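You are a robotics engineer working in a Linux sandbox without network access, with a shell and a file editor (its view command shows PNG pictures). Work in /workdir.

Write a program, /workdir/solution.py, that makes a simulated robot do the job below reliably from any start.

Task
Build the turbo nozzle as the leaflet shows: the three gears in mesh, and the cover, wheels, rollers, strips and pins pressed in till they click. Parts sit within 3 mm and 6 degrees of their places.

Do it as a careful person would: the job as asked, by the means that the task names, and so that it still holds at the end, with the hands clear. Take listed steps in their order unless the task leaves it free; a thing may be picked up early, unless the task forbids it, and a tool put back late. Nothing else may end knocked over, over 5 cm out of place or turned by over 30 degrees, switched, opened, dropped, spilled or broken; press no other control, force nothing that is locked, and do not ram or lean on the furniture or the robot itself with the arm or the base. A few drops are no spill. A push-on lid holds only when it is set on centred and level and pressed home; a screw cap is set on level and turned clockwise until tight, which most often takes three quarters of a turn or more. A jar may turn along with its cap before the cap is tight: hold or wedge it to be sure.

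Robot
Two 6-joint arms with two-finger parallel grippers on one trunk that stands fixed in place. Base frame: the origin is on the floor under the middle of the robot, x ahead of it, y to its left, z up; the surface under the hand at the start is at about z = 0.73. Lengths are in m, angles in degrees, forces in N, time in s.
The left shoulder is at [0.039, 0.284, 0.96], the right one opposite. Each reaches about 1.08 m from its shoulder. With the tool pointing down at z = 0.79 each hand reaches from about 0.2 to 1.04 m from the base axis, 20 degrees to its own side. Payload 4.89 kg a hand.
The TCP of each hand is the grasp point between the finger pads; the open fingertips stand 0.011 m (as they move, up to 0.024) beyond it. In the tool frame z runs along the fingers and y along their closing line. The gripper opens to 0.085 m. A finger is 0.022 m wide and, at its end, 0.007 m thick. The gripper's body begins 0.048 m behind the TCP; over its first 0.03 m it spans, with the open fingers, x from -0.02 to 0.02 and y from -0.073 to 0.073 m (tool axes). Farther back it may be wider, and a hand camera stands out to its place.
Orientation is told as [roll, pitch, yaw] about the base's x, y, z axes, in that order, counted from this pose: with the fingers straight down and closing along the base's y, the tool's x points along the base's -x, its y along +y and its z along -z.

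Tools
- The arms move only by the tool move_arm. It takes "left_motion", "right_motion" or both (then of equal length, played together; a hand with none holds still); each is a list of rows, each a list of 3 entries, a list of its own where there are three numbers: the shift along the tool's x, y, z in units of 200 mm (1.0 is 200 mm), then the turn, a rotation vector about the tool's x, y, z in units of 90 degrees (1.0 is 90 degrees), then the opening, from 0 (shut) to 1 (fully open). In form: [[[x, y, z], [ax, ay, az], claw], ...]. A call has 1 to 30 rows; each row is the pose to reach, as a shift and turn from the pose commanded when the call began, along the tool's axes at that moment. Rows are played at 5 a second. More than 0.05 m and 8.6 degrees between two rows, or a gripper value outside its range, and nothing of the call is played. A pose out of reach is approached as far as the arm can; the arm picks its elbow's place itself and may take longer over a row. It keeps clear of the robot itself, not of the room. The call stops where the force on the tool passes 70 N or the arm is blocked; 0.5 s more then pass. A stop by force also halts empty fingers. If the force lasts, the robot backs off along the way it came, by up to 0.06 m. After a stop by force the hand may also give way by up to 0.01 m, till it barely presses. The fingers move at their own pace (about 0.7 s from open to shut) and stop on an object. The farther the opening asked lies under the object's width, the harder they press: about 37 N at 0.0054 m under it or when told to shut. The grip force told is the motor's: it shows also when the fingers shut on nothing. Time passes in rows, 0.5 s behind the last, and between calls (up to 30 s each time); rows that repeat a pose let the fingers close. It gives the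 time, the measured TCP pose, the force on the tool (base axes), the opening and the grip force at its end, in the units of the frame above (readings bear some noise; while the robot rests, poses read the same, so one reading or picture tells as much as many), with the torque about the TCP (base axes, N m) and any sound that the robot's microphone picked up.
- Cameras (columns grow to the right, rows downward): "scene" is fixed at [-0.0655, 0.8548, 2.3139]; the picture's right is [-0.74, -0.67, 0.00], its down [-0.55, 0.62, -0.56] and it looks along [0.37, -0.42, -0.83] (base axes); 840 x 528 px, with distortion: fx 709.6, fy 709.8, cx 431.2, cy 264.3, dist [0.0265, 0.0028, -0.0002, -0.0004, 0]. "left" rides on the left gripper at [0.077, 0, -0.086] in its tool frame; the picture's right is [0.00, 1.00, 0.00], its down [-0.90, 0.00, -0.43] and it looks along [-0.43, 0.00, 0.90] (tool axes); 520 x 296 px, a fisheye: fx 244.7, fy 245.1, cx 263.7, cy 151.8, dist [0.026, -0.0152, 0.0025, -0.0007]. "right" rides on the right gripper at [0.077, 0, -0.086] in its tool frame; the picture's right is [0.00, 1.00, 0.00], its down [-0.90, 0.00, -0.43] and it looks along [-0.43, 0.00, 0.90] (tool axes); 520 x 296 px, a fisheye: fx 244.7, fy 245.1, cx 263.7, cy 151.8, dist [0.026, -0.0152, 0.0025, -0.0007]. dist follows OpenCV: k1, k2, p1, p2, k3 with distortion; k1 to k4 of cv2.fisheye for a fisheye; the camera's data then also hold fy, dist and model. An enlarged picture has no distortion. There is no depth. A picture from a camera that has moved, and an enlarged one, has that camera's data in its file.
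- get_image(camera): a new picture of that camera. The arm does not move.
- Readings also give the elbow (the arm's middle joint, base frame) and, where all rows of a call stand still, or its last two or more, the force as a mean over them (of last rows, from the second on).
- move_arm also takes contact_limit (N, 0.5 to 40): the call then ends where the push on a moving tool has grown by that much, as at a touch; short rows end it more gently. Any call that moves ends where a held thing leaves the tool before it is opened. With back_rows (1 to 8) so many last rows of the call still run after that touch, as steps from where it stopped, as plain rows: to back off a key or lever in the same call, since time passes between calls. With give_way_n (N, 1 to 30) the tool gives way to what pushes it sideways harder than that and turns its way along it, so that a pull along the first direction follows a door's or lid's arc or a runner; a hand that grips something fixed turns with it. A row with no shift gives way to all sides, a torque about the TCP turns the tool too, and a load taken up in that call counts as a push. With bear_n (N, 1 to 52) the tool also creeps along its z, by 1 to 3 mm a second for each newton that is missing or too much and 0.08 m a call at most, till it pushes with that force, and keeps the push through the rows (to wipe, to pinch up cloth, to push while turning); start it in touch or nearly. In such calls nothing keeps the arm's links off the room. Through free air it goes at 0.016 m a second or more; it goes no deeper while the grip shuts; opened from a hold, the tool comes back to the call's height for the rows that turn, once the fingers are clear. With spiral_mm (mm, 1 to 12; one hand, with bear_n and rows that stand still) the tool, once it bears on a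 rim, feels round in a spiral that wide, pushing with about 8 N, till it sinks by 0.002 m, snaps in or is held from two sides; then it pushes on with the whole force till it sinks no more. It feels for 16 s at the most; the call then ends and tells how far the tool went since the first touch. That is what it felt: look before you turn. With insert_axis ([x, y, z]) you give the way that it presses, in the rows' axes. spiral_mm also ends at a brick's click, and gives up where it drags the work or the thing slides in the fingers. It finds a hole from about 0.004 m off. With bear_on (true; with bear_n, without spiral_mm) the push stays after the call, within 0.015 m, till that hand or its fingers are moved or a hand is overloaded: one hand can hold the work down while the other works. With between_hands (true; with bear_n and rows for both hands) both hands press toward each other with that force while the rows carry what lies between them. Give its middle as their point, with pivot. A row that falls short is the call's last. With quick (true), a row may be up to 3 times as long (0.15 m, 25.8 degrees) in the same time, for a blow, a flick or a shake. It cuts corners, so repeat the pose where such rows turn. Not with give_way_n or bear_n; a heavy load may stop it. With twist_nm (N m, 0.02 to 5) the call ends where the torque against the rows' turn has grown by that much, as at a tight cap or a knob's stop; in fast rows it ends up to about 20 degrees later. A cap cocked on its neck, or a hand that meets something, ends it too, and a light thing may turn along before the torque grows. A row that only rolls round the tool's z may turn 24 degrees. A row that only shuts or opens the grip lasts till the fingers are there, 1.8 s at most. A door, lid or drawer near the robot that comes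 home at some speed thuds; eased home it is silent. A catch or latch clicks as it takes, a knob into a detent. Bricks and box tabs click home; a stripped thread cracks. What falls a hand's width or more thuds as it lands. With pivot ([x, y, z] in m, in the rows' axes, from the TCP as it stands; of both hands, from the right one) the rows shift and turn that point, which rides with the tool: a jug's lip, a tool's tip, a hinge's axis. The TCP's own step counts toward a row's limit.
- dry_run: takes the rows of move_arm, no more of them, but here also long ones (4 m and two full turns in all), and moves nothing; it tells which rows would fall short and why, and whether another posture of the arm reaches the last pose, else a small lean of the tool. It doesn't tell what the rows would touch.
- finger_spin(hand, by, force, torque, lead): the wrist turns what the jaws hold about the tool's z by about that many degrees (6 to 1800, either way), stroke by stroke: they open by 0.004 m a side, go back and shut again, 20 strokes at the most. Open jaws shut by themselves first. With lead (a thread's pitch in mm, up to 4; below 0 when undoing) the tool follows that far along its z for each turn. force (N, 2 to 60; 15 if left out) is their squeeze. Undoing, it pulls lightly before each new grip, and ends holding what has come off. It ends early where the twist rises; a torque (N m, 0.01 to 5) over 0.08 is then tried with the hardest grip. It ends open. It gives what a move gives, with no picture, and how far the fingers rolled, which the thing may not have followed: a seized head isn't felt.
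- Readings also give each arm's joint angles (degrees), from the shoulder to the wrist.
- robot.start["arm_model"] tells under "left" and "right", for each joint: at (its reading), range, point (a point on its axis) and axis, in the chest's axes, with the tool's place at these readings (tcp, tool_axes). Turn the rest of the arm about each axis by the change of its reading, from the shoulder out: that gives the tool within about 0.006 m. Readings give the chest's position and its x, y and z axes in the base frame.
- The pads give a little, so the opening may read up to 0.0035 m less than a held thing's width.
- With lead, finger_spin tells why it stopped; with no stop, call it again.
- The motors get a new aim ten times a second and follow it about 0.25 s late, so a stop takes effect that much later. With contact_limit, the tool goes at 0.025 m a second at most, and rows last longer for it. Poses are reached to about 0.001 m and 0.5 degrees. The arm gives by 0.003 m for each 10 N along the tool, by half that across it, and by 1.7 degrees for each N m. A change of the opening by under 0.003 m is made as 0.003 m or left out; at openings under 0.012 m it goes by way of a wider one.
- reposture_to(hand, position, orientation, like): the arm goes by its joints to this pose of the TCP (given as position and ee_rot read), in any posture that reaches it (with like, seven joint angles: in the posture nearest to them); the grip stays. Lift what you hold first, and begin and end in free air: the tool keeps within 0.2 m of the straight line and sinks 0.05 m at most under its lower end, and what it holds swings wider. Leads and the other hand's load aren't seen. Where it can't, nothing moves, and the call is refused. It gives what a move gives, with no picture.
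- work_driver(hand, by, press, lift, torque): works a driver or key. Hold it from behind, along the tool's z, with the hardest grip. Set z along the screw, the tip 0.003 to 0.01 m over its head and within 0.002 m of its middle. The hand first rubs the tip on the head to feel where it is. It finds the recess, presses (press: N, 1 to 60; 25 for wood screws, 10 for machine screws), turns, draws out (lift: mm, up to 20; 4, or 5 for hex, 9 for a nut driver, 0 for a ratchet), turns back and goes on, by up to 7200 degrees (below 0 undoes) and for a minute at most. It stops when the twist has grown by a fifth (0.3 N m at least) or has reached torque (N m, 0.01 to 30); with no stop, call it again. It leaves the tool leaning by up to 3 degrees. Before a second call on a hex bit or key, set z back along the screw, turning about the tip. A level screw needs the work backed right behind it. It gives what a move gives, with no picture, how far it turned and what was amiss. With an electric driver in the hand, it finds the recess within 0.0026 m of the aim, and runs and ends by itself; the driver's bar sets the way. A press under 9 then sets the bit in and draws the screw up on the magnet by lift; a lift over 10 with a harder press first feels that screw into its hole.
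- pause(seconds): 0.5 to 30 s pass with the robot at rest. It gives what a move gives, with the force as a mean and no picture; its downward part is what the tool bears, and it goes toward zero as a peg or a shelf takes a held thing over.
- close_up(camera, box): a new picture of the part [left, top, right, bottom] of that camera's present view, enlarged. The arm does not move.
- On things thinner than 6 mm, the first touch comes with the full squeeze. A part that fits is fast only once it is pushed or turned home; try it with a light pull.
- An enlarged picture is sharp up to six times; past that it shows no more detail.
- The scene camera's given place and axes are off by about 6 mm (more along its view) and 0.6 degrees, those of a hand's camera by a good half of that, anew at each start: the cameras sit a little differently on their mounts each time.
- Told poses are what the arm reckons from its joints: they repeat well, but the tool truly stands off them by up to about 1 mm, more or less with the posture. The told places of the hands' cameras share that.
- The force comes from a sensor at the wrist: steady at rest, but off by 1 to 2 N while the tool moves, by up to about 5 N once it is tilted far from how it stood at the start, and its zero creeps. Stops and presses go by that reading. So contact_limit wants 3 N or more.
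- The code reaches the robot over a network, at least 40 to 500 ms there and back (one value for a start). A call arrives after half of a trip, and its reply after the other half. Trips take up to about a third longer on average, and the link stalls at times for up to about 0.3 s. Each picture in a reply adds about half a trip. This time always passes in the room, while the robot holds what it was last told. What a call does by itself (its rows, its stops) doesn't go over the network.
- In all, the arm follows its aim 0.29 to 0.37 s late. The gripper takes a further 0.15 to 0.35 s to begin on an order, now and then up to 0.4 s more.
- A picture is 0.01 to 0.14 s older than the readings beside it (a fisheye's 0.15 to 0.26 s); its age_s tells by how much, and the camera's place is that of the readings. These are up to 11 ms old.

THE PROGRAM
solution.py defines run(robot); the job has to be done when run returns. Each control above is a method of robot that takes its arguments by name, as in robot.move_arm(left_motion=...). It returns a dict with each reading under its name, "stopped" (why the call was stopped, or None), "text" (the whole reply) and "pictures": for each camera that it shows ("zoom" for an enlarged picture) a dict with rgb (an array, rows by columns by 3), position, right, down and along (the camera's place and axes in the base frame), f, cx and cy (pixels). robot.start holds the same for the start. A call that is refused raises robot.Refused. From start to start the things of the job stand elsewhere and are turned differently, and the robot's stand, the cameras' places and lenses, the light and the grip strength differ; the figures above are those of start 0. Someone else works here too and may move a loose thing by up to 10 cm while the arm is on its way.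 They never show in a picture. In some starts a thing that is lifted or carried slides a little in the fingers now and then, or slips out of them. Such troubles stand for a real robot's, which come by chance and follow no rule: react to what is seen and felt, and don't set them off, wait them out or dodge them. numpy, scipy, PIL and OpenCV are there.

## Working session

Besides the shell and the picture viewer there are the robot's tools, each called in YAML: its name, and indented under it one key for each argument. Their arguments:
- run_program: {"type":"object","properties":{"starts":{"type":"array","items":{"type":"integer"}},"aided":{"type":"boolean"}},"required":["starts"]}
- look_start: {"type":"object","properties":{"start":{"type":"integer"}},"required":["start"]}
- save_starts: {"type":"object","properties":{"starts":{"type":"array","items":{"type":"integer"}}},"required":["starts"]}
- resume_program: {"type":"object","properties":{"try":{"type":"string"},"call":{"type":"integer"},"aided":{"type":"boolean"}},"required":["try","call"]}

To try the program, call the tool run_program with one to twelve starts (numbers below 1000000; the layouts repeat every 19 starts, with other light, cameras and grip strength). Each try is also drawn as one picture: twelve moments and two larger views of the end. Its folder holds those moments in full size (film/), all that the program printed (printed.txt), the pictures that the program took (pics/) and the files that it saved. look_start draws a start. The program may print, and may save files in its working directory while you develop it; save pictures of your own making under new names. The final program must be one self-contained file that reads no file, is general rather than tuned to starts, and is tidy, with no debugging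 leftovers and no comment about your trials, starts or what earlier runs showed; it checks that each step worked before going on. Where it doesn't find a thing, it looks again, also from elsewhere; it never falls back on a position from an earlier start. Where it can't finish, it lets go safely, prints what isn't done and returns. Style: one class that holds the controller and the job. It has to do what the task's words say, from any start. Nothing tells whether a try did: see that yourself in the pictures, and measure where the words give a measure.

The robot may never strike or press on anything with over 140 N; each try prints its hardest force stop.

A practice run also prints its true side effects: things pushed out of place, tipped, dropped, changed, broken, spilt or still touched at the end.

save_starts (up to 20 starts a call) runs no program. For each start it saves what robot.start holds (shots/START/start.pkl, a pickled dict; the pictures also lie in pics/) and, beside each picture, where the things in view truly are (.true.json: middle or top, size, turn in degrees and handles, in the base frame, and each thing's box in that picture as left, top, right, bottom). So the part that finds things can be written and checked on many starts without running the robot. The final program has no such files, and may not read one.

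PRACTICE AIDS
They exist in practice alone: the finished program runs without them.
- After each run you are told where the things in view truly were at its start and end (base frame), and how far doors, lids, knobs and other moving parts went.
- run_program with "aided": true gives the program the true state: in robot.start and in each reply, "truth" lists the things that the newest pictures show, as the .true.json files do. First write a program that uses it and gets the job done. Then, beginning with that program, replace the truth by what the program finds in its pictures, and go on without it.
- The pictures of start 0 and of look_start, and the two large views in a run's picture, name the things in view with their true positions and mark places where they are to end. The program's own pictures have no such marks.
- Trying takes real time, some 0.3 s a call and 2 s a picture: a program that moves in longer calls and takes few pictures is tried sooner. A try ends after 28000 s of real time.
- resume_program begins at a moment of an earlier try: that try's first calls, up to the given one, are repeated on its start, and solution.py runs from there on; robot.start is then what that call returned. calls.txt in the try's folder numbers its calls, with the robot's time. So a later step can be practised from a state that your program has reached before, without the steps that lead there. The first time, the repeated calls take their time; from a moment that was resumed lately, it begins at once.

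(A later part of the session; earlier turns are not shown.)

run_program:
  starts: [61,101,123,129,151,132,173,176,102,165,103,144]

```text
start 61: the program ran to its end; ended at 1128 s after 474 calls; force stops 0; side effects: none; picture: runs/027_start61/film.png
truly, at the start (base frame, m): white bearing block middle [0.562, 0.176, 0.759], turned -151.0 degrees; white bearing block middle [0.583, 0.407, 0.747], turned -25.0 degrees; brush roll middle [0.766, 0.28, 0.757], turned -179.0 degrees; idler gear middle [0.407, 0.028, 0.739], turned 17.0 degrees; yellow turbine middle [0.64, 0.198, 0.764], turned -90.0 degrees; nozzle sole middle [0.72, -0.245, 0.755], turned -90.0 degrees; large rear wheel middle [0.614, -0.188, 0.753], turned -5.0 degrees; small blue roller middle [0.729, 0.089, 0.751], turned -10.0 degrees; bristle strip middle [0.521, -0.219, 0.748], turned -78.0 degrees; red lock pin middle [0.61, -0.274, 0.751], turned 144.0 degrees; large rear wheel middle [0.59, -0.399, 0.753], turned -5.0 degrees; small blue roller middle [0.663, -0.301, 0.751], turned -175.0 degrees; bristle strip middle [0.396, -0.348, 0.736], turned -7.0 degrees; red lock pin middle [0.46, -0.217, 0.743], turned -162.0 degrees; clear turbine cover middle [0.547, 0.262, 0.758], turned 47.0 degrees; nozzle housing middle [0.589, -0.01, 0.763], turned -90.0 degrees
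truly, at the end (base frame, m): white bearing block middle [0.542, -0.106, 0.763], turned -90.0 degrees; white bearing block middle [0.542, 0.088, 0.763], turned -90.0 degrees; brush roll middle [0.541, -0.009, 0.768], turned -90.0 degrees; idler gear middle [0.573, -0.043, 0.768], turned -90.0 degrees; yellow turbine middle [0.594, -0.017, 0.768], turned -90.0 degrees; nozzle sole middle [0.542, -0.009, 0.773], turned -90.0 degrees; large rear wheel middle [0.612, -0.097, 0.77], turned -90.0 degrees; small blue roller middle [0.503, -0.089, 0.779], turned -90.0 degrees; bristle strip middle [0.578, -0.101, 0.771], turned 90.0 degrees; red lock pin middle [0.542, -0.131, 0.767], turned -109.0 degrees; large rear wheel middle [0.612, 0.079, 0.77], turned -90.0 degrees; small blue roller middle [0.503, 0.071, 0.779], turned 90.0 degrees; bristle strip middle [0.578, 0.083, 0.771], turned 90.0 degrees; red lock pin middle [0.542, 0.113, 0.767], turned 82.0 degrees; clear turbine cover middle [0.597, -0.009, 0.777], turned -90.0 degrees
The turbo nozzle is built.

start 101: the program ran to its end; ended at 925 s after 447 calls; force stops 0; side effects: none; picture: runs/027_start101/film.png
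truly, at the start (base frame, m): white bearing block middle [0.588, 0.306, 0.759], turned 101.0 degrees; white bearing block middle [0.687, 0.239, 0.759], turned -45.0 degrees; brush roll middle [0.82, 0.21, 0.761], turned -90.0 degrees; idler gear middle [0.787, 0.452, 0.743], turned 1.0 degrees; yellow turbine middle [0.71, 0.136, 0.762], turned 84.0 degrees; nozzle sole middle [0.82, -0.295, 0.755], turned -90.0 degrees; large rear wheel middle [0.829, -0.122, 0.753], turned -90.0 degrees; small blue roller middle [0.67, -0.26, 0.754], turned -90.0 degrees; bristle strip middle [0.706, -0.332, 0.748], turned 103.0 degrees; red lock pin middle [0.77, -0.393, 0.751], turned 77.0 degrees; large rear wheel middle [0.717, -0.48, 0.741], turned -34.0 degrees; small blue roller middle [0.767, -0.442, 0.751], turned -90.0 degrees; bristle strip middle [0.629, -0.457, 0.748], turned 116.0 degrees; red lock pin middle [0.641, -0.321, 0.751], turned 132.0 degrees; clear turbine cover middle [0.58, 0.157, 0.756], turned 24.0 degrees; nozzle housing middle [0.689, -0.06, 0.763], turned -90.0 degrees
truly, at the end (base frame, m): white bearing block middle [0.642, -0.156, 0.763], turned 90.0 degrees; white bearing block middle [0.643, 0.038, 0.763], turned -90.0 degrees; brush roll middle [0.643, -0.059, 0.768], turned -90.0 degrees; idler gear middle [0.674, -0.093, 0.768], turned -90.0 degrees; yellow turbine middle [0.695, -0.067, 0.768], turned -90.0 degrees; nozzle sole middle [0.643, -0.059, 0.773], turned -90.0 degrees; large rear wheel middle [0.713, -0.147, 0.77], turned 90.0 degrees; small blue roller middle [0.604, 0.021, 0.779], turned -90.0 degrees; bristle strip middle [0.679, -0.151, 0.771], turned 90.0 degrees; red lock pin middle [0.643, 0.063, 0.767], turned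 109.0 degrees; large rear wheel middle [0.713, 0.029, 0.77], turned 90.0 degrees; small blue roller middle [0.604, -0.139, 0.779], turned 90.0 degrees; bristle strip middle [0.679, 0.033, 0.771], turned 90.0 degrees; red lock pin middle [0.643, -0.181, 0.767], turned -78.0 degrees; clear turbine cover middle [0.698, -0.059, 0.777], turned -90.0 degrees
The turbo nozzle is built.

start 123: the program ran to its end; ended at 1048 s after 422 calls; force stops 0; side effects: none; picture: runs/027_start123/film.png
truly, at the start (base frame, m): white bearing block middle [0.551, 0.475, 0.736], turned 55.0 degrees; white bearing block middle [0.553, 0.386, 0.759], turned -50.0 degrees; brush roll middle [0.8, 0.341, 0.757], turned -26.0 degrees; idler gear middle [0.656, 0.297, 0.755], turned -137.0 degrees; yellow turbine middle [0.795, 0.005, 0.762], turned -65.0 degrees; nozzle sole middle [0.77, -0.195, 0.755], turned -90.0 degrees; large rear wheel middle [0.703, -0.197, 0.753], turned -27.0 degrees; small blue roller middle [0.62, -0.16, 0.754], turned -90.0 degrees; bristle strip middle [0.582, -0.169, 0.748], turned -96.0 degrees; red lock pin middle [0.803, -0.375, 0.739], turned -118.0 degrees; large rear wheel middle [0.498, -0.156, 0.742], turned -180.0 degrees; small blue roller middle [0.664, -0.292, 0.751], turned 44.0 degrees; bristle strip middle [0.595, -0.35, 0.748], turned 2.0 degrees; red lock pin middle [0.716, -0.326, 0.751], turned -46.0 degrees; clear turbine cover middle [0.51, 0.264, 0.754], turned 34.0 degrees; nozzle housing middle [0.639, 0.04, 0.763], turned -90.0 degrees
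truly, at the end (base frame, m): white bearing block middle [0.592, 0.138, 0.763], turned -90.0 degrees; white bearing block middle [0.592, -0.056, 0.763], turned -90.0 degrees; brush roll middle [0.592, 0.041, 0.768], turned -90.0 degrees; idler gear middle [0.622, 0.007, 0.768], turned -90.0 degrees; yellow turbine middle [0.645, 0.033, 0.768], turned -90.0 degrees; nozzle sole middle [0.592, 0.041, 0.773], turned -90.0 degrees; large rear wheel middle [0.662, -0.047, 0.77], turned 90.0 degrees; small blue roller middle [0.554, 0.121, 0.779], turned -90.0 degrees; bristle strip middle [0.629, 0.133, 0.771], turned -90.0 degrees; red lock pin middle [0.593, 0.163, 0.767], turned 63.0 degrees; large rear wheel middle [0.663, 0.129, 0.77], turned -90.0 degrees; small blue roller middle [0.553, -0.039, 0.779], turned -90.0 degrees; bristle strip middle [0.628, -0.051, 0.771], turned -90.0 degrees; red lock pin middle [0.592, -0.081, 0.767], turned -86.0 degrees; clear turbine cover middle [0.647, 0.041, 0.777], turned -90.0 degrees
The turbo nozzle is built.

start 129: the program ran to its end; ended at 1095 s after 463 calls; force stops 0; side effects: none; picture: runs/027_start129/film.png
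truly, at the start (base frame, m): white bearing block middle [0.584, 0.373, 0.736], turned 174.0 degrees; white bearing block middle [0.481, 0.136, 0.736], turned -77.0 degrees; brush roll middle [0.8, 0.273, 0.758], turned 68.0 degrees; idler gear middle [0.698, 0.277, 0.755], turned 127.0 degrees; yellow turbine middle [0.69, 0.148, 0.764], turned -90.0 degrees; nozzle sole middle [0.77, -0.295, 0.755], turned -90.0 degrees; large rear wheel middle [0.69, -0.26, 0.763], turned -90.0 degrees; small blue roller middle [0.634, -0.289, 0.751], turned -102.0 degrees; bristle strip middle [0.499, -0.219, 0.747], turned 90.0 degrees; red lock pin middle [0.729, -0.544, 0.739], turned -116.0 degrees; large rear wheel middle [0.661, -0.387, 0.753], turned -10.0 degrees; small blue roller middle [0.625, -0.452, 0.751], turned 153.0 degrees; bristle strip middle [0.512, -0.438, 0.747], turned 134.0 degrees; red lock pin middle [0.668, -0.453, 0.751], turned 166.0 degrees; clear turbine cover middle [0.535, 0.235, 0.758], turned -82.0 degrees; nozzle housing middle [0.639, -0.06, 0.763], turned -90.0 degrees
truly, at the end (base frame, m): white bearing block middle [0.593, -0.157, 0.763], turned -90.0 degrees; white bearing block middle [0.592, 0.037, 0.763], turned 90.0 degrees; brush roll middle [0.593, -0.06, 0.768], turned -90.0 degrees; idler gear middle [0.623, -0.094, 0.768], turned 91.0 degrees; yellow turbine middle [0.644, -0.068, 0.768], turned -90.0 degrees; nozzle sole middle [0.593, -0.059, 0.773], turned -90.0 degrees; large rear wheel middle [0.663, -0.147, 0.77], turned -90.0 degrees; small blue roller middle [0.553, 0.021, 0.779], turned -90.0 degrees; bristle strip middle [0.629, -0.151, 0.771], turned 90.0 degrees; red lock pin middle [0.593, -0.181, 0.767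], turned 60.0 degrees; large rear wheel middle [0.662, 0.029, 0.77], turned 90.0 degrees; small blue roller middle [0.554, -0.139, 0.779], turned -90.0 degrees; bristle strip middle [0.628, 0.033, 0.771], turned 90.0 degrees; red lock pin middle [0.592, 0.063, 0.767], turned 115.0 degrees; clear turbine cover middle [0.648, -0.059, 0.777], turned -90.0 degrees
The turbo nozzle is built.

start 151: the program ran to its end; ended at 971 s after 464 calls; force stops 0; side effects: none; picture: runs/027_start151/film.png
truly, at the start (base frame, m): white bearing block middle [0.654, 0.38, 0.736], turned 53.0 degrees; white bearing block middle [0.734, 0.217, 0.759], turned -87.0 degrees; brush roll middle [0.87, 0.21, 0.761], turned -90.0 degrees; idler gear middle [0.783, 0.334, 0.755], turned -66.0 degrees; yellow turbine middle [0.71, 0.146, 0.762], turned 103.0 degrees; nozzle sole middle [0.87, -0.295, 0.755], turned -90.0 degrees; large rear wheel middle [0.766, -0.237, 0.753], turned -174.0 degrees; small blue roller middle [0.72, -0.26, 0.754], turned -90.0 degrees; bristle strip middle [0.635, -0.262, 0.748], turned -125.0 degrees; red lock pin middle [0.698, -0.304, 0.751], turned 103.0 degrees; large rear wheel middle [0.76, -0.469, 0.744], turned -90.0 degrees; small blue roller middle [0.574, -0.195, 0.739], turned -30.0 degrees; bristle strip middle [0.516, -0.359, 0.736], turned -56.0 degrees; red lock pin middle [0.754, -0.424, 0.751], turned -128.0 degrees; clear turbine cover middle [0.592, 0.26, 0.753], turned -93.0 degrees; nozzle housing middle [0.739, -0.06, 0.763], turned -90.0 degrees
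truly, at the end (base frame, m): white bearing block middle [0.691, 0.039, 0.763], turned 90.0 degrees; white bearing block middle [0.692, -0.156, 0.763], turned -90.0 degrees; brush roll middle [0.692, -0.058, 0.768], turned -90.0 degrees; idler gear middle [0.722, -0.093, 0.768], turned -90.0 degrees; yellow turbine middle [0.744, -0.067, 0.768], turned -90.0 degrees; nozzle sole middle [0.692, -0.059, 0.773], turned -90.0 degrees; large rear wheel middle [0.762, 0.029, 0.77], turned -90.0 degrees; small blue roller middle [0.653, 0.021, 0.779], turned -90.0 degrees; bristle strip middle [0.728, -0.151, 0.771], turned -90.0 degrees; red lock pin middle [0.692, -0.181, 0.767], turned -96.0 degrees; large rear wheel middle [0.762, -0.147, 0.77], turned -90.0 degrees; small blue roller middle [0.653, -0.139, 0.779], turned 90.0 degrees; bristle strip middle [0.728, 0.033, 0.771], turned 90.0 degrees; red lock pin middle [0.692, 0.063, 0.767], turned 115.0 degrees; clear turbine cover middle [0.747, -0.059, 0.777], turned -90.0 degrees
The turbo nozzle is built.

start 132: the program ran to its end; ended at 1027 s after 458 calls; force stops 0; side effects: none; picture: runs/027_start132/film.png
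truly, at the start (base frame, m): white bearing block middle [0.653, 0.38, 0.736], turned 53.0 degrees; white bearing block middle [0.734, 0.217, 0.759], turned -87.0 degrees; brush roll middle [0.87, 0.21, 0.761], turned -90.0 degrees; idler gear middle [0.783, 0.334, 0.755], turned -66.0 degrees; yellow turbine middle [0.71, 0.146, 0.762], turned 103.0 degrees; nozzle sole middle [0.87, -0.295, 0.755], turned -90.0 degrees; large rear wheel middle [0.766, -0.237, 0.753], turned -174.0 degrees; small blue roller middle [0.72, -0.26, 0.754], turned -90.0 degrees; bristle strip middle [0.635, -0.262, 0.748], turned -125.0 degrees; red lock pin middle [0.698, -0.303, 0.751], turned 103.0 degrees; large rear wheel middle [0.76, -0.468, 0.744], turned -90.0 degrees; small blue roller middle [0.574, -0.195, 0.739], turned -30.0 degrees; bristle strip middle [0.516, -0.359, 0.736], turned -56.0 degrees; red lock pin middle [0.754, -0.424, 0.751], turned -128.0 degrees; clear turbine cover middle [0.591, 0.26, 0.753], turned -93.0 degrees; nozzle housing middle [0.739, -0.06, 0.763], turned -90.0 degrees
truly, at the end (base frame, m): white bearing block middle [0.693, 0.038, 0.763], turned 90.0 degrees; white bearing block middle [0.692, -0.156, 0.763], turned -90.0 degrees; brush roll middle [0.692, -0.059, 0.768], turned -90.0 degrees; idler gear middle [0.723, -0.093, 0.768], turned -90.0 degrees; yellow turbine middle [0.745, -0.066, 0.768], turned -90.0 degrees; nozzle sole middle [0.693, -0.059, 0.773], turned -90.0 degrees; large rear wheel middle [0.763, 0.029, 0.77], turned -90.0 degrees; small blue roller middle [0.654, 0.021, 0.779], turned -90.0 degrees; bristle strip middle [0.729, -0.151, 0.771], turned -90.0 degrees; red lock pin middle [0.693, -0.181, 0.767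], turned -90.0 degrees; large rear wheel middle [0.763, -0.147, 0.77], turned -90.0 degrees; small blue roller middle [0.654, -0.139, 0.779], turned 90.0 degrees; bristle strip middle [0.729, 0.033, 0.771], turned 90.0 degrees; red lock pin middle [0.693, 0.063, 0.767], turned 118.0 degrees; clear turbine cover middle [0.748, -0.059, 0.777], turned -90.0 degrees
The turbo nozzle is built.

start 173: the program ran to its end; ended at 941 s after 422 calls; force stops 0; side effects: none; picture: runs/027_start173/film.png
truly, at the start (base frame, m): white bearing block middle [0.578, 0.285, 0.759], turned -73.0 degrees; white bearing block middle [0.592, 0.358, 0.747], turned -37.0 degrees; brush roll middle [0.72, 0.21, 0.761], turned -90.0 degrees; idler gear middle [0.633, 0.305, 0.755], turned -25.0 degrees; yellow turbine middle [0.598, 0.13, 0.762], turned 163.0 degrees; nozzle sole middle [0.72, -0.295, 0.755], turned -90.0 degrees; large rear wheel middle [0.609, -0.266, 0.753], turned 179.0 degrees; small blue roller middle [0.733, -0.099, 0.751], turned 97.0 degrees; bristle strip middle [0.46, -0.231, 0.747], turned 148.0 degrees; red lock pin middle [0.703, -0.464, 0.751], turned 16.0 degrees; large rear wheel middle [0.534, -0.301, 0.753], turned 179.0 degrees; small blue roller middle [0.442, -0.303, 0.739], turned 76.0 degrees; bristle strip middle [0.427, -0.46, 0.736], turned -103.0 degrees; red lock pin middle [0.808, -0.384, 0.739], turned -90.0 degrees; clear turbine cover middle [0.502, 0.151, 0.758], turned -113.0 degrees; nozzle housing middle [0.589, -0.06, 0.763], turned -90.0 degrees
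truly, at the end (base frame, m): white bearing block middle [0.541, -0.157, 0.763], turned -90.0 degrees; white bearing block middle [0.54, 0.037, 0.763], turned -90.0 degrees; brush roll middle [0.541, -0.06, 0.768], turned -90.0 degrees; idler gear middle [0.571, -0.093, 0.768], turned -89.0 degrees; yellow turbine middle [0.593, -0.068, 0.768], turned -90.0 degrees; nozzle sole middle [0.72, -0.295, 0.755], turned -90.0 degrees; large rear wheel middle [0.609, -0.266, 0.753], turned -163.0 degrees; small blue roller middle [0.501, 0.02, 0.779], turned 90.0 degrees; bristle strip middle [0.576, 0.032, 0.771], turned 90.0 degrees; red lock pin middle [0.704, -0.464, 0.751], turned 16.0 degrees; large rear wheel middle [0.534, -0.301, 0.753], turned -163.0 degrees; small blue roller middle [0.502, -0.14, 0.779], turned 90.0 degrees; bristle strip middle [0.401, -0.18, 0.747], turned -92.0 degrees; red lock pin middle [0.808, -0.384, 0.739], turned -90.0 degrees; clear turbine cover middle [0.596, -0.06, 0.777], turned -90.0 degrees
Not built in: bristle strip, wheel, wheel, sole, lock pin, lock pin.

start 176: the program ran to its end; ended at 1085 s after 528 calls; force stops 0; side effects: none; picture: runs/027_start176/film.png
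truly, at the start (base frame, m): white bearing block middle [0.577, 0.411, 0.759], turned -2.0 degrees; white bearing block middle [0.616, 0.401, 0.759], turned 140.0 degrees; brush roll middle [0.82, 0.31, 0.761], turned -90.0 degrees; idler gear middle [0.555, 0.106, 0.743], turned -151.0 degrees; yellow turbine middle [0.74, 0.248, 0.764], turned -90.0 degrees; nozzle sole middle [0.82, -0.195, 0.755], turned -90.0 degrees; large rear wheel middle [0.74, -0.16, 0.763], turned -90.0 degrees; small blue roller middle [0.685, -0.16, 0.751], turned 14.0 degrees; bristle strip middle [0.603, -0.175, 0.759], turned -90.0 degrees; red lock pin middle [0.714, -0.207, 0.751], turned -18.0 degrees; large rear wheel middle [0.703, -0.307, 0.753], turned -160.0 degrees; small blue roller middle [0.67, -0.23, 0.754], turned -90.0 degrees; bristle strip middle [0.566, -0.303, 0.748], turned -57.0 degrees; red lock pin middle [0.541, -0.152, 0.746], turned -176.0 degrees; clear turbine cover middle [0.533, 0.263, 0.754], turned -57.0 degrees; nozzle housing middle [0.689, 0.04, 0.763], turned -90.0 degrees
truly, at the end (base frame, m): white bearing block middle [0.642, 0.137, 0.763], turned -91.0 degrees; white bearing block middle [0.64, -0.057, 0.763], turned 89.0 degrees; brush roll middle [0.641, 0.041, 0.768], turned -91.0 degrees; idler gear middle [0.671, 0.006, 0.768], turned -91.0 degrees; yellow turbine middle [0.693, 0.032, 0.768], turned -91.0 degrees; nozzle sole middle [0.642, 0.04, 0.773], turned -91.0 degrees; large rear wheel middle [0.71, -0.049, 0.77], turned -91.0 degrees; small blue roller middle [0.603, 0.12, 0.779], turned -90.0 degrees; bristle strip middle [0.678, 0.132, 0.771], turned -91.0 degrees; red lock pin middle [0.642, 0.162, 0.767], turned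 123.0 degrees; large rear wheel middle [0.712, 0.127, 0.77], turned 89.0 degrees; small blue roller middle [0.601, -0.04, 0.779], turned -90.0 degrees; bristle strip middle [0.676, -0.052, 0.771], turned 90.0 degrees; red lock pin middle [0.64, -0.082, 0.767], turned -124.0 degrees; clear turbine cover middle [0.696, 0.039, 0.777], turned -91.0 degrees
The turbo nozzle is built.

start 102: the program ran to its end; ended at 883 s after 441 calls; force stops 0; side effects: none; picture: runs/027_start102/film.png
truly, at the start (base frame, m): white bearing block middle [0.602, 0.236, 0.759], turned -12.0 degrees; white bearing block middle [0.474, 0.345, 0.743], turned 87.0 degrees; brush roll middle [0.825, 0.34, 0.756], turned -20.0 degrees; idler gear middle [0.68, 0.406, 0.755], turned 141.0 degrees; yellow turbine middle [0.69, 0.248, 0.764], turned -90.0 degrees; nozzle sole middle [0.77, -0.195, 0.755], turned -90.0 degrees; large rear wheel middle [0.69, -0.16, 0.763], turned -90.0 degrees; small blue roller middle [0.769, -0.006, 0.751], turned -63.0 degrees; bristle strip middle [0.619, -0.264, 0.748], turned -10.0 degrees; red lock pin middle [0.704, -0.334, 0.751], turned 12.0 degrees; large rear wheel middle [0.499, -0.119, 0.742], turned -180.0 degrees; small blue roller middle [0.477, -0.018, 0.739], turned 178.0 degrees; bristle strip middle [0.599, -0.365, 0.746], turned -164.0 degrees; red lock pin middle [0.645, -0.221, 0.751], turned 40.0 degrees; clear turbine cover middle [0.502, 0.425, 0.754], turned -151.0 degrees; nozzle housing middle [0.639, 0.04, 0.763], turned -90.0 degrees
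truly, at the end (base frame, m): white bearing block middle [0.592, -0.057, 0.763], turned -90.0 degrees; white bearing block middle [0.592, 0.137, 0.763], turned -90.0 degrees; brush roll middle [0.591, 0.04, 0.768], turned -90.0 degrees; idler gear middle [0.622, 0.006, 0.768], turned 90.0 degrees; yellow turbine middle [0.644, 0.033, 0.768], turned -90.0 degrees; nozzle sole middle [0.592, 0.041, 0.773], turned -90.0 degrees; large rear wheel middle [0.662, -0.048, 0.77], turned -90.0 degrees; small blue roller middle [0.553, -0.04, 0.779], turned 90.0 degrees; bristle strip middle [0.628, -0.052, 0.771], turned -90.0 degrees; red lock pin middle [0.592, -0.082, 0.767], turned -86.0 degrees; large rear wheel middle [0.662, 0.128, 0.77], turned -90.0 degrees; small blue roller middle [0.553, 0.12, 0.779], turned -90.0 degrees; bristle strip middle [0.628, 0.132, 0.771], turned 90.0 degrees; red lock pin middle [0.592, 0.162, 0.767], turned 124.0 degrees; clear turbine cover middle [0.647, 0.04, 0.777], turned -90.0 degrees
The turbo nozzle is built.

start 165: the program ran to its end; ended at 1169 s after 478 calls; force stops 0; side effects: none; picture: runs/027_start165/film.png
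truly, at the start (base frame, m): white bearing block middle [0.516, 0.399, 0.759], turned 82.0 degrees; white bearing block middle [0.536, 0.466, 0.759], turned 60.0 degrees; brush roll middle [0.77, 0.36, 0.761], turned -90.0 degrees; idler gear middle [0.721, 0.362, 0.755], turned 32.0 degrees; yellow turbine middle [0.69, 0.297, 0.764], turned -90.0 degrees; nozzle sole middle [0.77, -0.145, 0.755], turned -90.0 degrees; large rear wheel middle [0.69, -0.11, 0.763], turned -90.0 degrees; small blue roller middle [0.791, 0.053, 0.751], turned 151.0 degrees; bristle strip middle [0.741, -0.311, 0.748], turned -10.0 degrees; red lock pin middle [0.658, -0.188, 0.751], turned 134.0 degrees; large rear wheel middle [0.654, -0.299, 0.753], turned -16.0 degrees; small blue roller middle [0.62, -0.18, 0.754], turned -90.0 degrees; bristle strip middle [0.481, -0.206, 0.741], turned -49.0 degrees; red lock pin middle [0.598, -0.085, 0.751], turned 98.0 degrees; clear turbine cover middle [0.612, 0.472, 0.757], turned 91.0 degrees; nozzle housing middle [0.639, 0.09, 0.763], turned -90.0 degrees
truly, at the end (base frame, m): white bearing block middle [0.592, 0.187, 0.763], turned 89.0 degrees; white bearing block middle [0.59, -0.008, 0.763], turned 90.0 degrees; brush roll middle [0.591, 0.089, 0.768], turned -90.0 degrees; idler gear middle [0.621, 0.055, 0.768], turned 90.0 degrees; yellow turbine middle [0.642, 0.081, 0.768], turned -90.0 degrees; nozzle sole middle [0.591, 0.089, 0.773], turned -90.0 degrees; large rear wheel middle [0.66, 0.001, 0.77], turned -90.0 degrees; small blue roller middle [0.552, 0.17, 0.779], turned -91.0 degrees; bristle strip middle [0.627, 0.181, 0.771], turned 90.0 degrees; red lock pin middle [0.592, 0.211, 0.767], turned 96.0 degrees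; large rear wheel middle [0.661, 0.177, 0.77], turned 90.0 degrees; small blue roller middle [0.551, 0.01, 0.779], turned -90.0 degrees; bristle strip middle [0.626, -0.003, 0.771], turned 90.0 degrees; red lock pin middle [0.59, -0.032, 0.767], turned -79.0 degrees; clear turbine cover middle [0.646, 0.089, 0.777], turned -90.0 degrees
The turbo nozzle is built.

start 103: the program ran to its end; ended at 884 s after 409 calls; force stops 0; side effects: none; picture: runs/027_start103/film.png
truly, at the start (base frame, m): white bearing block middle [0.665, 0.15, 0.759], turned 12.0 degrees; white bearing block middle [0.578, 0.112, 0.736], turned 179.0 degrees; brush roll middle [0.929, 0.255, 0.755], turned 157.0 degrees; idler gear middle [0.816, 0.333, 0.755], turned 145.0 degrees; yellow turbine middle [0.763, 0.16, 0.762], turned -81.0 degrees; nozzle sole middle [0.87, -0.295, 0.755], turned -90.0 degrees; large rear wheel middle [0.79, -0.26, 0.763], turned -90.0 degrees; small blue roller middle [0.723, -0.227, 0.751], turned 82.0 degrees; bristle strip middle [0.769, -0.44, 0.748], turned 166.0 degrees; red lock pin middle [0.641, -0.308, 0.751], turned -135.0 degrees; large rear wheel middle [0.79, -0.33, 0.763], turned -90.0 degrees; small blue roller middle [0.754, -0.362, 0.751], turned 0.0 degrees; bristle strip middle [0.621, -0.456, 0.748], turned 88.0 degrees; red lock pin middle [0.597, -0.223, 0.739], turned -140.0 degrees; clear turbine cover middle [0.637, 0.272, 0.758], turned 90.0 degrees; nozzle housing middle [0.739, -0.06, 0.763], turned -90.0 degrees
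truly, at the end (base frame, m): white bearing block middle [0.692, -0.157, 0.763], turned 90.0 degrees; white bearing block middle [0.692, 0.037, 0.763], turned -90.0 degrees; brush roll middle [0.691, -0.06, 0.768], turned -90.0 degrees; idler gear middle [0.723, -0.094, 0.768], turned 90.0 degrees; yellow turbine middle [0.743, -0.068, 0.768], turned -90.0 degrees; nozzle sole middle [0.692, -0.06, 0.773], turned -90.0 degrees; large rear wheel middle [0.762, -0.148, 0.77], turned -90.0 degrees; small blue roller middle [0.653, 0.02, 0.779], turned 90.0 degrees; bristle strip middle [0.728, -0.152, 0.771], turned 90.0 degrees; red lock pin middle [0.692, -0.182, 0.767], turned -87.0 degrees; large rear wheel middle [0.762, 0.028, 0.77], turned -90.0 degrees; small blue roller middle [0.653, -0.14, 0.779], turned 90.0 degrees; bristle strip middle [0.728, 0.032, 0.771], turned 90.0 degrees; red lock pin middle [0.692, 0.062, 0.767], turned 102.0 degrees; clear turbine cover middle [0.747, -0.06, 0.777], turned -90.0 degrees
The turbo nozzle is built.

start 144: the program ran to its end; ended at 1457 s after 556 calls; force stops 0; side effects: none; picture: runs/027_start144/film.png
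truly, at the start (base frame, m): white bearing block middle [0.645, 0.523, 0.736], turned 145.0 degrees; white bearing block middle [0.683, 0.521, 0.736], turned -56.0 degrees; brush roll middle [0.76, 0.463, 0.758], turned -86.0 degrees; idler gear middle [0.88, 0.346, 0.743], turned -65.0 degrees; yellow turbine middle [0.802, 0.299, 0.762], turned 49.0 degrees; nozzle sole middle [0.82, -0.145, 0.755], turned -90.0 degrees; large rear wheel middle [0.74, -0.11, 0.763], turned -90.0 degrees; small blue roller middle [0.853, 0.066, 0.751], turned -122.0 degrees; bristle strip middle [0.554, -0.149, 0.742], turned -90.0 degrees; red lock pin middle [0.693, -0.325, 0.739], turned 63.0 degrees; large rear wheel middle [0.645, -0.148, 0.753], turned 175.0 degrees; small blue roller middle [0.745, -0.283, 0.751], turned 154.0 degrees; bristle strip middle [0.578, -0.33, 0.736], turned 2.0 degrees; red lock pin middle [0.542, -0.038, 0.739], turned -170.0 degrees; clear turbine cover middle [0.559, 0.389, 0.753], turned 118.0 degrees; nozzle housing middle [0.689, 0.09, 0.763], turned -90.0 degrees
truly, at the end (base frame, m): white bearing block middle [0.643, -0.007, 0.763], turned 90.0 degrees; white bearing block middle [0.642, 0.187, 0.763], turned -90.0 degrees; brush roll middle [0.643, 0.091, 0.768], turned -90.0 degrees; idler gear middle [0.673, 0.057, 0.768], turned -89.0 degrees; yellow turbine middle [0.695, 0.083, 0.768], turned -90.0 degrees; nozzle sole middle [0.643, 0.09, 0.773], turned -90.0 degrees; large rear wheel middle [0.712, 0.002, 0.77], turned -90.0 degrees; small blue roller middle [0.604, 0.17, 0.779], turned -90.0 degrees; bristle strip middle [0.678, -0.002, 0.771], turned -90.0 degrees; red lock pin middle [0.643, 0.212, 0.767], turned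 146.0 degrees; large rear wheel middle [0.713, 0.178, 0.77], turned -90.0 degrees; small blue roller middle [0.603, 0.01, 0.779], turned -90.0 degrees; bristle strip middle [0.679, 0.182, 0.771], turned -90.0 degrees; red lock pin middle [0.642, -0.032, 0.767], turned -42.0 degrees; clear turbine cover middle [0.698, 0.09, 0.777], turned -90.0 degrees
The turbo nozzle is built.
```

```bash
cd /workdir; python3 dev/st.py 027 | cut -c1-260; awk '/=== step 9/{p=1} p' runs/027_start173/log.txt | cut -c1-230 | head -70
```

```text
101 4:Fl^~l^~hlh^ 8:v~F
102 0:vFhl 3:F~ 9:vFCAF
103 9:vF~CAF~
123 8:v~Fl 14:Fs
129 1:Fm?.F 3:F~ 4:Fhl 5:FDL.F 8:vF~CAF~ 12:FDL.vF
132 3:F~ 8:vFl^l^ 9:v~FCAFl
144 8:vvF 9:v~vFCAFCAFCAFCAF
151 0:Fm?.F 3:F~ 5:Flh^ 9:vFCAF
165 4:Fl^~l^hl^ 6:Fm?.F 8:vvF 9:vvF 14:Fs
173 
176 5:FDL.F 9:vF~CADL.F~ 14:vFs24^24^s24^s24^s24^24^s24^AF
61 3:F~ 5:FDL.F 8:v~FDL.F2 9:v~F~
  496 === step 9 bristle strip call 233 real 1297 cpu 71
  504 inspect bristle strip -> bristle strip [-107.44 -402.13   -7.56] [-1.    0.    0.02] 1.05 0.60 0.90 -0.44 pic 83
  504 plan right VIA c24.2 w70   1/ 0>  0/ 0 open 82 77 to [-190.  -163.    -7.4] tip [0.9 0.  0. ] pic 83
  518 before grip [ 0.54  0.14 -0.02 -0.08 -0.72 -0.05] 0.64 225
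  524 gripped 70.00 70.00 41.70 [0.45 0.05 0.4 ] [ 0.61 -0.2   0.25  0.15  0.17 -0.25]
  526 in hand [-0.28 -0.26  0.94 -0.12 -0.02  0.12] 0.66 182 pic 85
  536 in hand [-0.23  0.51  0.46 -0.11  1.53 -0.17] 0.60 182 pic 86
  539       stopped: stopped in row {'contact_limit': 3} [-0.34 -0.18  5.48 -0.11 -0.22 -0.13]
  539 touch [-0.34 -0.18  1.48 -0.11 -0.22 -0.13] [0.3 0.  0.4]
  548 inspect bristle strip -> bristle strip [-189.44 -162.65   -8.11] [-1.    0.01  0.01] 1.09 0.64 0.89 -1.33 pic 88
  548 plan right VIA c24.4 w70   1/ 1>  0/ 0 open 82 77 to [-140.   -13.    -7.4] tip [0.9 0.  0. ] pic 88
  566 before grip [-0.66  0.81  0.75 -2.46 -0.47 -0.76] 0.58 224
  572 gripped 70.00 70.00 41.60 [0.33 0.05 0.95] [ 0.51 -0.62  0.05 -0.08 -0.09  0.23]
  573 in hand [-1.29  0.04  0.85  0.29 -0.73 -0.48] 0.61 181 pic 90
  581 in hand [-0.13 -0.07  0.2   0.17  0.15  0.11] 0.62 181 pic 91
  584       stopped: stopped in row {'contact_limit': 3} [ 0.53 -0.06  6.05  0.06 -0.01  0.37]
  584 touch [ 0.53 -0.06  2.05  0.06 -0.01  0.37] [0.4 0.2 0.4]
  594 inspect bristle strip -> bristle strip [-139.81  -12.81   -7.4 ] [-1.    0.01  0.02] 1.04 0.59 0.89 -0.52 pic 93
  594 plan right VIA c8.1 w70 -51/ 1> 38/ 0 open 82 77 to [-140. -120.   -3.] tip [4.41 0.   0.83] pic 93
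  605 before grip [-0.42 -0.09  1.37  1.34  0.44 -0.67] 0.59 157
  611 gripped 70.00 70.00 41.50 [ 0.75  0.37 -0.7 ] [-0.35 -0.2   0.2   0.2   0.13  0.08]
  612 in hand [-0.77  0.05 -0.11 -0.15  0.11 -0.05] 0.73 156 pic 95
  623 in hand [ 0.02  0.03  0.89 -0.07 -0.13 -0.08] 0.79 155 pic 96
  626       stopped: stopped in row {'contact_limit': 3} [-0.31  0.43  6.81 -0.19  0.08 -0.04]
  626 touch [-0.31  0.43  2.81 -0.19  0.08 -0.04] [ 0.7 -0.3  1. ]
  634 inspect bristle strip -> bristle strip [-140.23 -119.98   -4.08] [-0.01 -0.    1.  ] 1.01 0.61 0.79 -1.29 pic 98
  634 plan right final c2.7 w12   1/ 1>  0/ 0 open 24 16 to [ 36. -92.  21.] tip [0.  0.  3.5] pic 98
  643 before grip [ 0.42  0.74  0.1   1.41 -2.    0.16] 0.64 245
  648 gripped 11.60 12.00 42.10 [0.26 0.41 0.17] [ 0.24 -0.27 -0.27 -0.05  0.05 -0.1 ]
  650 in hand [-0.73 -0.14  2.09  0.65  2.95 -0.14] 0.69 205 pic 100
  656 in hand [-0.32  0.09  0.38  0.08  0.37 -0.06] 0.63 205 pic 101
  656 housing here [-0.4  -0.04  0.52  0.   -0.01  0.08] 0.51 894
  656 NOT CLEAR with this hold
  659 LAY ASIDE [-139.91 -120.26   -1.64]
  665 in hand [-0.19  0.3   0.12  0.53  0.16  0.5 ] 0.72 199 pic 102
  669       stopped: stopped in row {'contact_limit': 3} [ 0.25 -0.23  4.66 -0.02 -0.02  0.39]
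  669 touch [ 0.25 -0.23  0.66 -0.02 -0.02  0.39] [0.5 0.4 0.4]
  679 inspect bristle strip -> bristle strip [-139.09 -119.94   -3.6 ] [0.01 0.01 1.  ] 0.97 0.62 0.70 -0.85 pic 104
  679 plan right final c2.7 w12   1/ 1>  0/ 0 open 24 16 to [ 36. -92.  21.] tip [0.  0.  3.5] pic 104
  687 before grip [ 0.51  0.35  0.15  1.45 -2.11  0.03] 0.66 246
  692 gripped 11.60 12.00 42.10 [0.46 0.25 0.04] [ 0.13 -0.02  0.01  0.05  0.18  0.28]
  694 in hand [-0.47 -0.09  2.01  0.62  3.07 -0.05] 0.70 205 pic 106
  700 in hand [-0.38  0.14  0.45  0.15  0.4  -0.01] 0.65 197 pic 107
  700 housing here [-0.62 -0.05  0.48  0.01 -0.01  0.08] 0.51 903
  700 NOT CLEAR with this hold
  702 LAY ASIDE [-139.92 -120.29   -1.5 ]
  709 in hand [-0.17  0.36  0.58  0.5   0.84  0.41] 0.71 208 pic 108
  713       stopped: stopped in row {'contact_limit': 3} [ 0.19  0.01  5.57  0.1  -0.03  0.25]
  713 touch [ 0.19  0.01  1.57  0.1  -0.03  0.25] [0.4 0.  0.4]
  723 inspect bristle strip -> bristle strip [-139.31 -119.75   -3.65] [-0.01  0.02  1.  ] 0.94 0.58 0.71 -1.43 pic 110
  723 plan right final c2.7 w12  -1/ 1>  0/ 0 open 24 16 to [ 36. -92.  21.] tip [0.  0.  3.5] pic 110
  732 before grip [ 0.3   0.61  0.15  0.01 -1.21 -0.51] 0.60 224
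  737 gripped 11.60 12.00 41.70 [ 0.49 -0.13  0.06] [-0.41 -0.04  0.35 -0.24  0.    0.15]
  739 in hand [-0.44  0.22  2.2   0.75  3.17  0.22] 0.71 200 pic 112
  745 in hand [-0.4   0.05  0.42  0.06  0.41  0.12] 0.65 204 pic 113
  745 housing here [-0.45  0.16  0.5   0.   -0.    0.07] 0.53 922
  745 NOT CLEAR with this hold
  748 LAY ASIDE [-140.02 -120.26   -1.7 ]
  754 in hand [-0.11  0.09  0.41 -0.09  0.83  0.01] 0.71 205 pic 114
  758       stopped: stopped in row {'contact_limit': 3} [ 0.54 -0.04  5.51 -0.37  0.01 -0.15]
  758 touch [ 0.54 -0.04  1.51 -0.37  0.01 -0.15] [0.5 0.2 0.3]
  768 inspect bristle strip -> bristle strip [-138.92 -119.73   -3.68] [-0.01 -0.01  1.  ] 0.98 0.62 0.71 -0.96 pic 116
  768 plan right final c2.7 w12   1/ 1>  0/ 0 open 24 16 to [ 36. -92.  21.] tip [0.  0.  3.5] pic 116
  776 before grip [ 0.26  0.17  0.09  1.52 -2.13  0.19] 0.66 241
  781 gripped 11.60 12.00 41.30 [ 0.45 -0.09 -0.06] [-0.46 -0.34  0.04 -0.1   0.04  0.15]
  783 in hand [-0.25 -0.09  2.34  0.84  3.04 -0.26] 0.70 205 pic 118
  788 in hand [-0.24  0.16  0.24  0.05  0.35  0.08] 0.62 197 pic 119
  788 housing here [-0.62  0.01  0.56  0.01 -0.02  0.09] 0.51 913
  788 NOT CLEAR with this hold
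  791 LAY ASIDE [-139.93 -120.26   -1.67]
```

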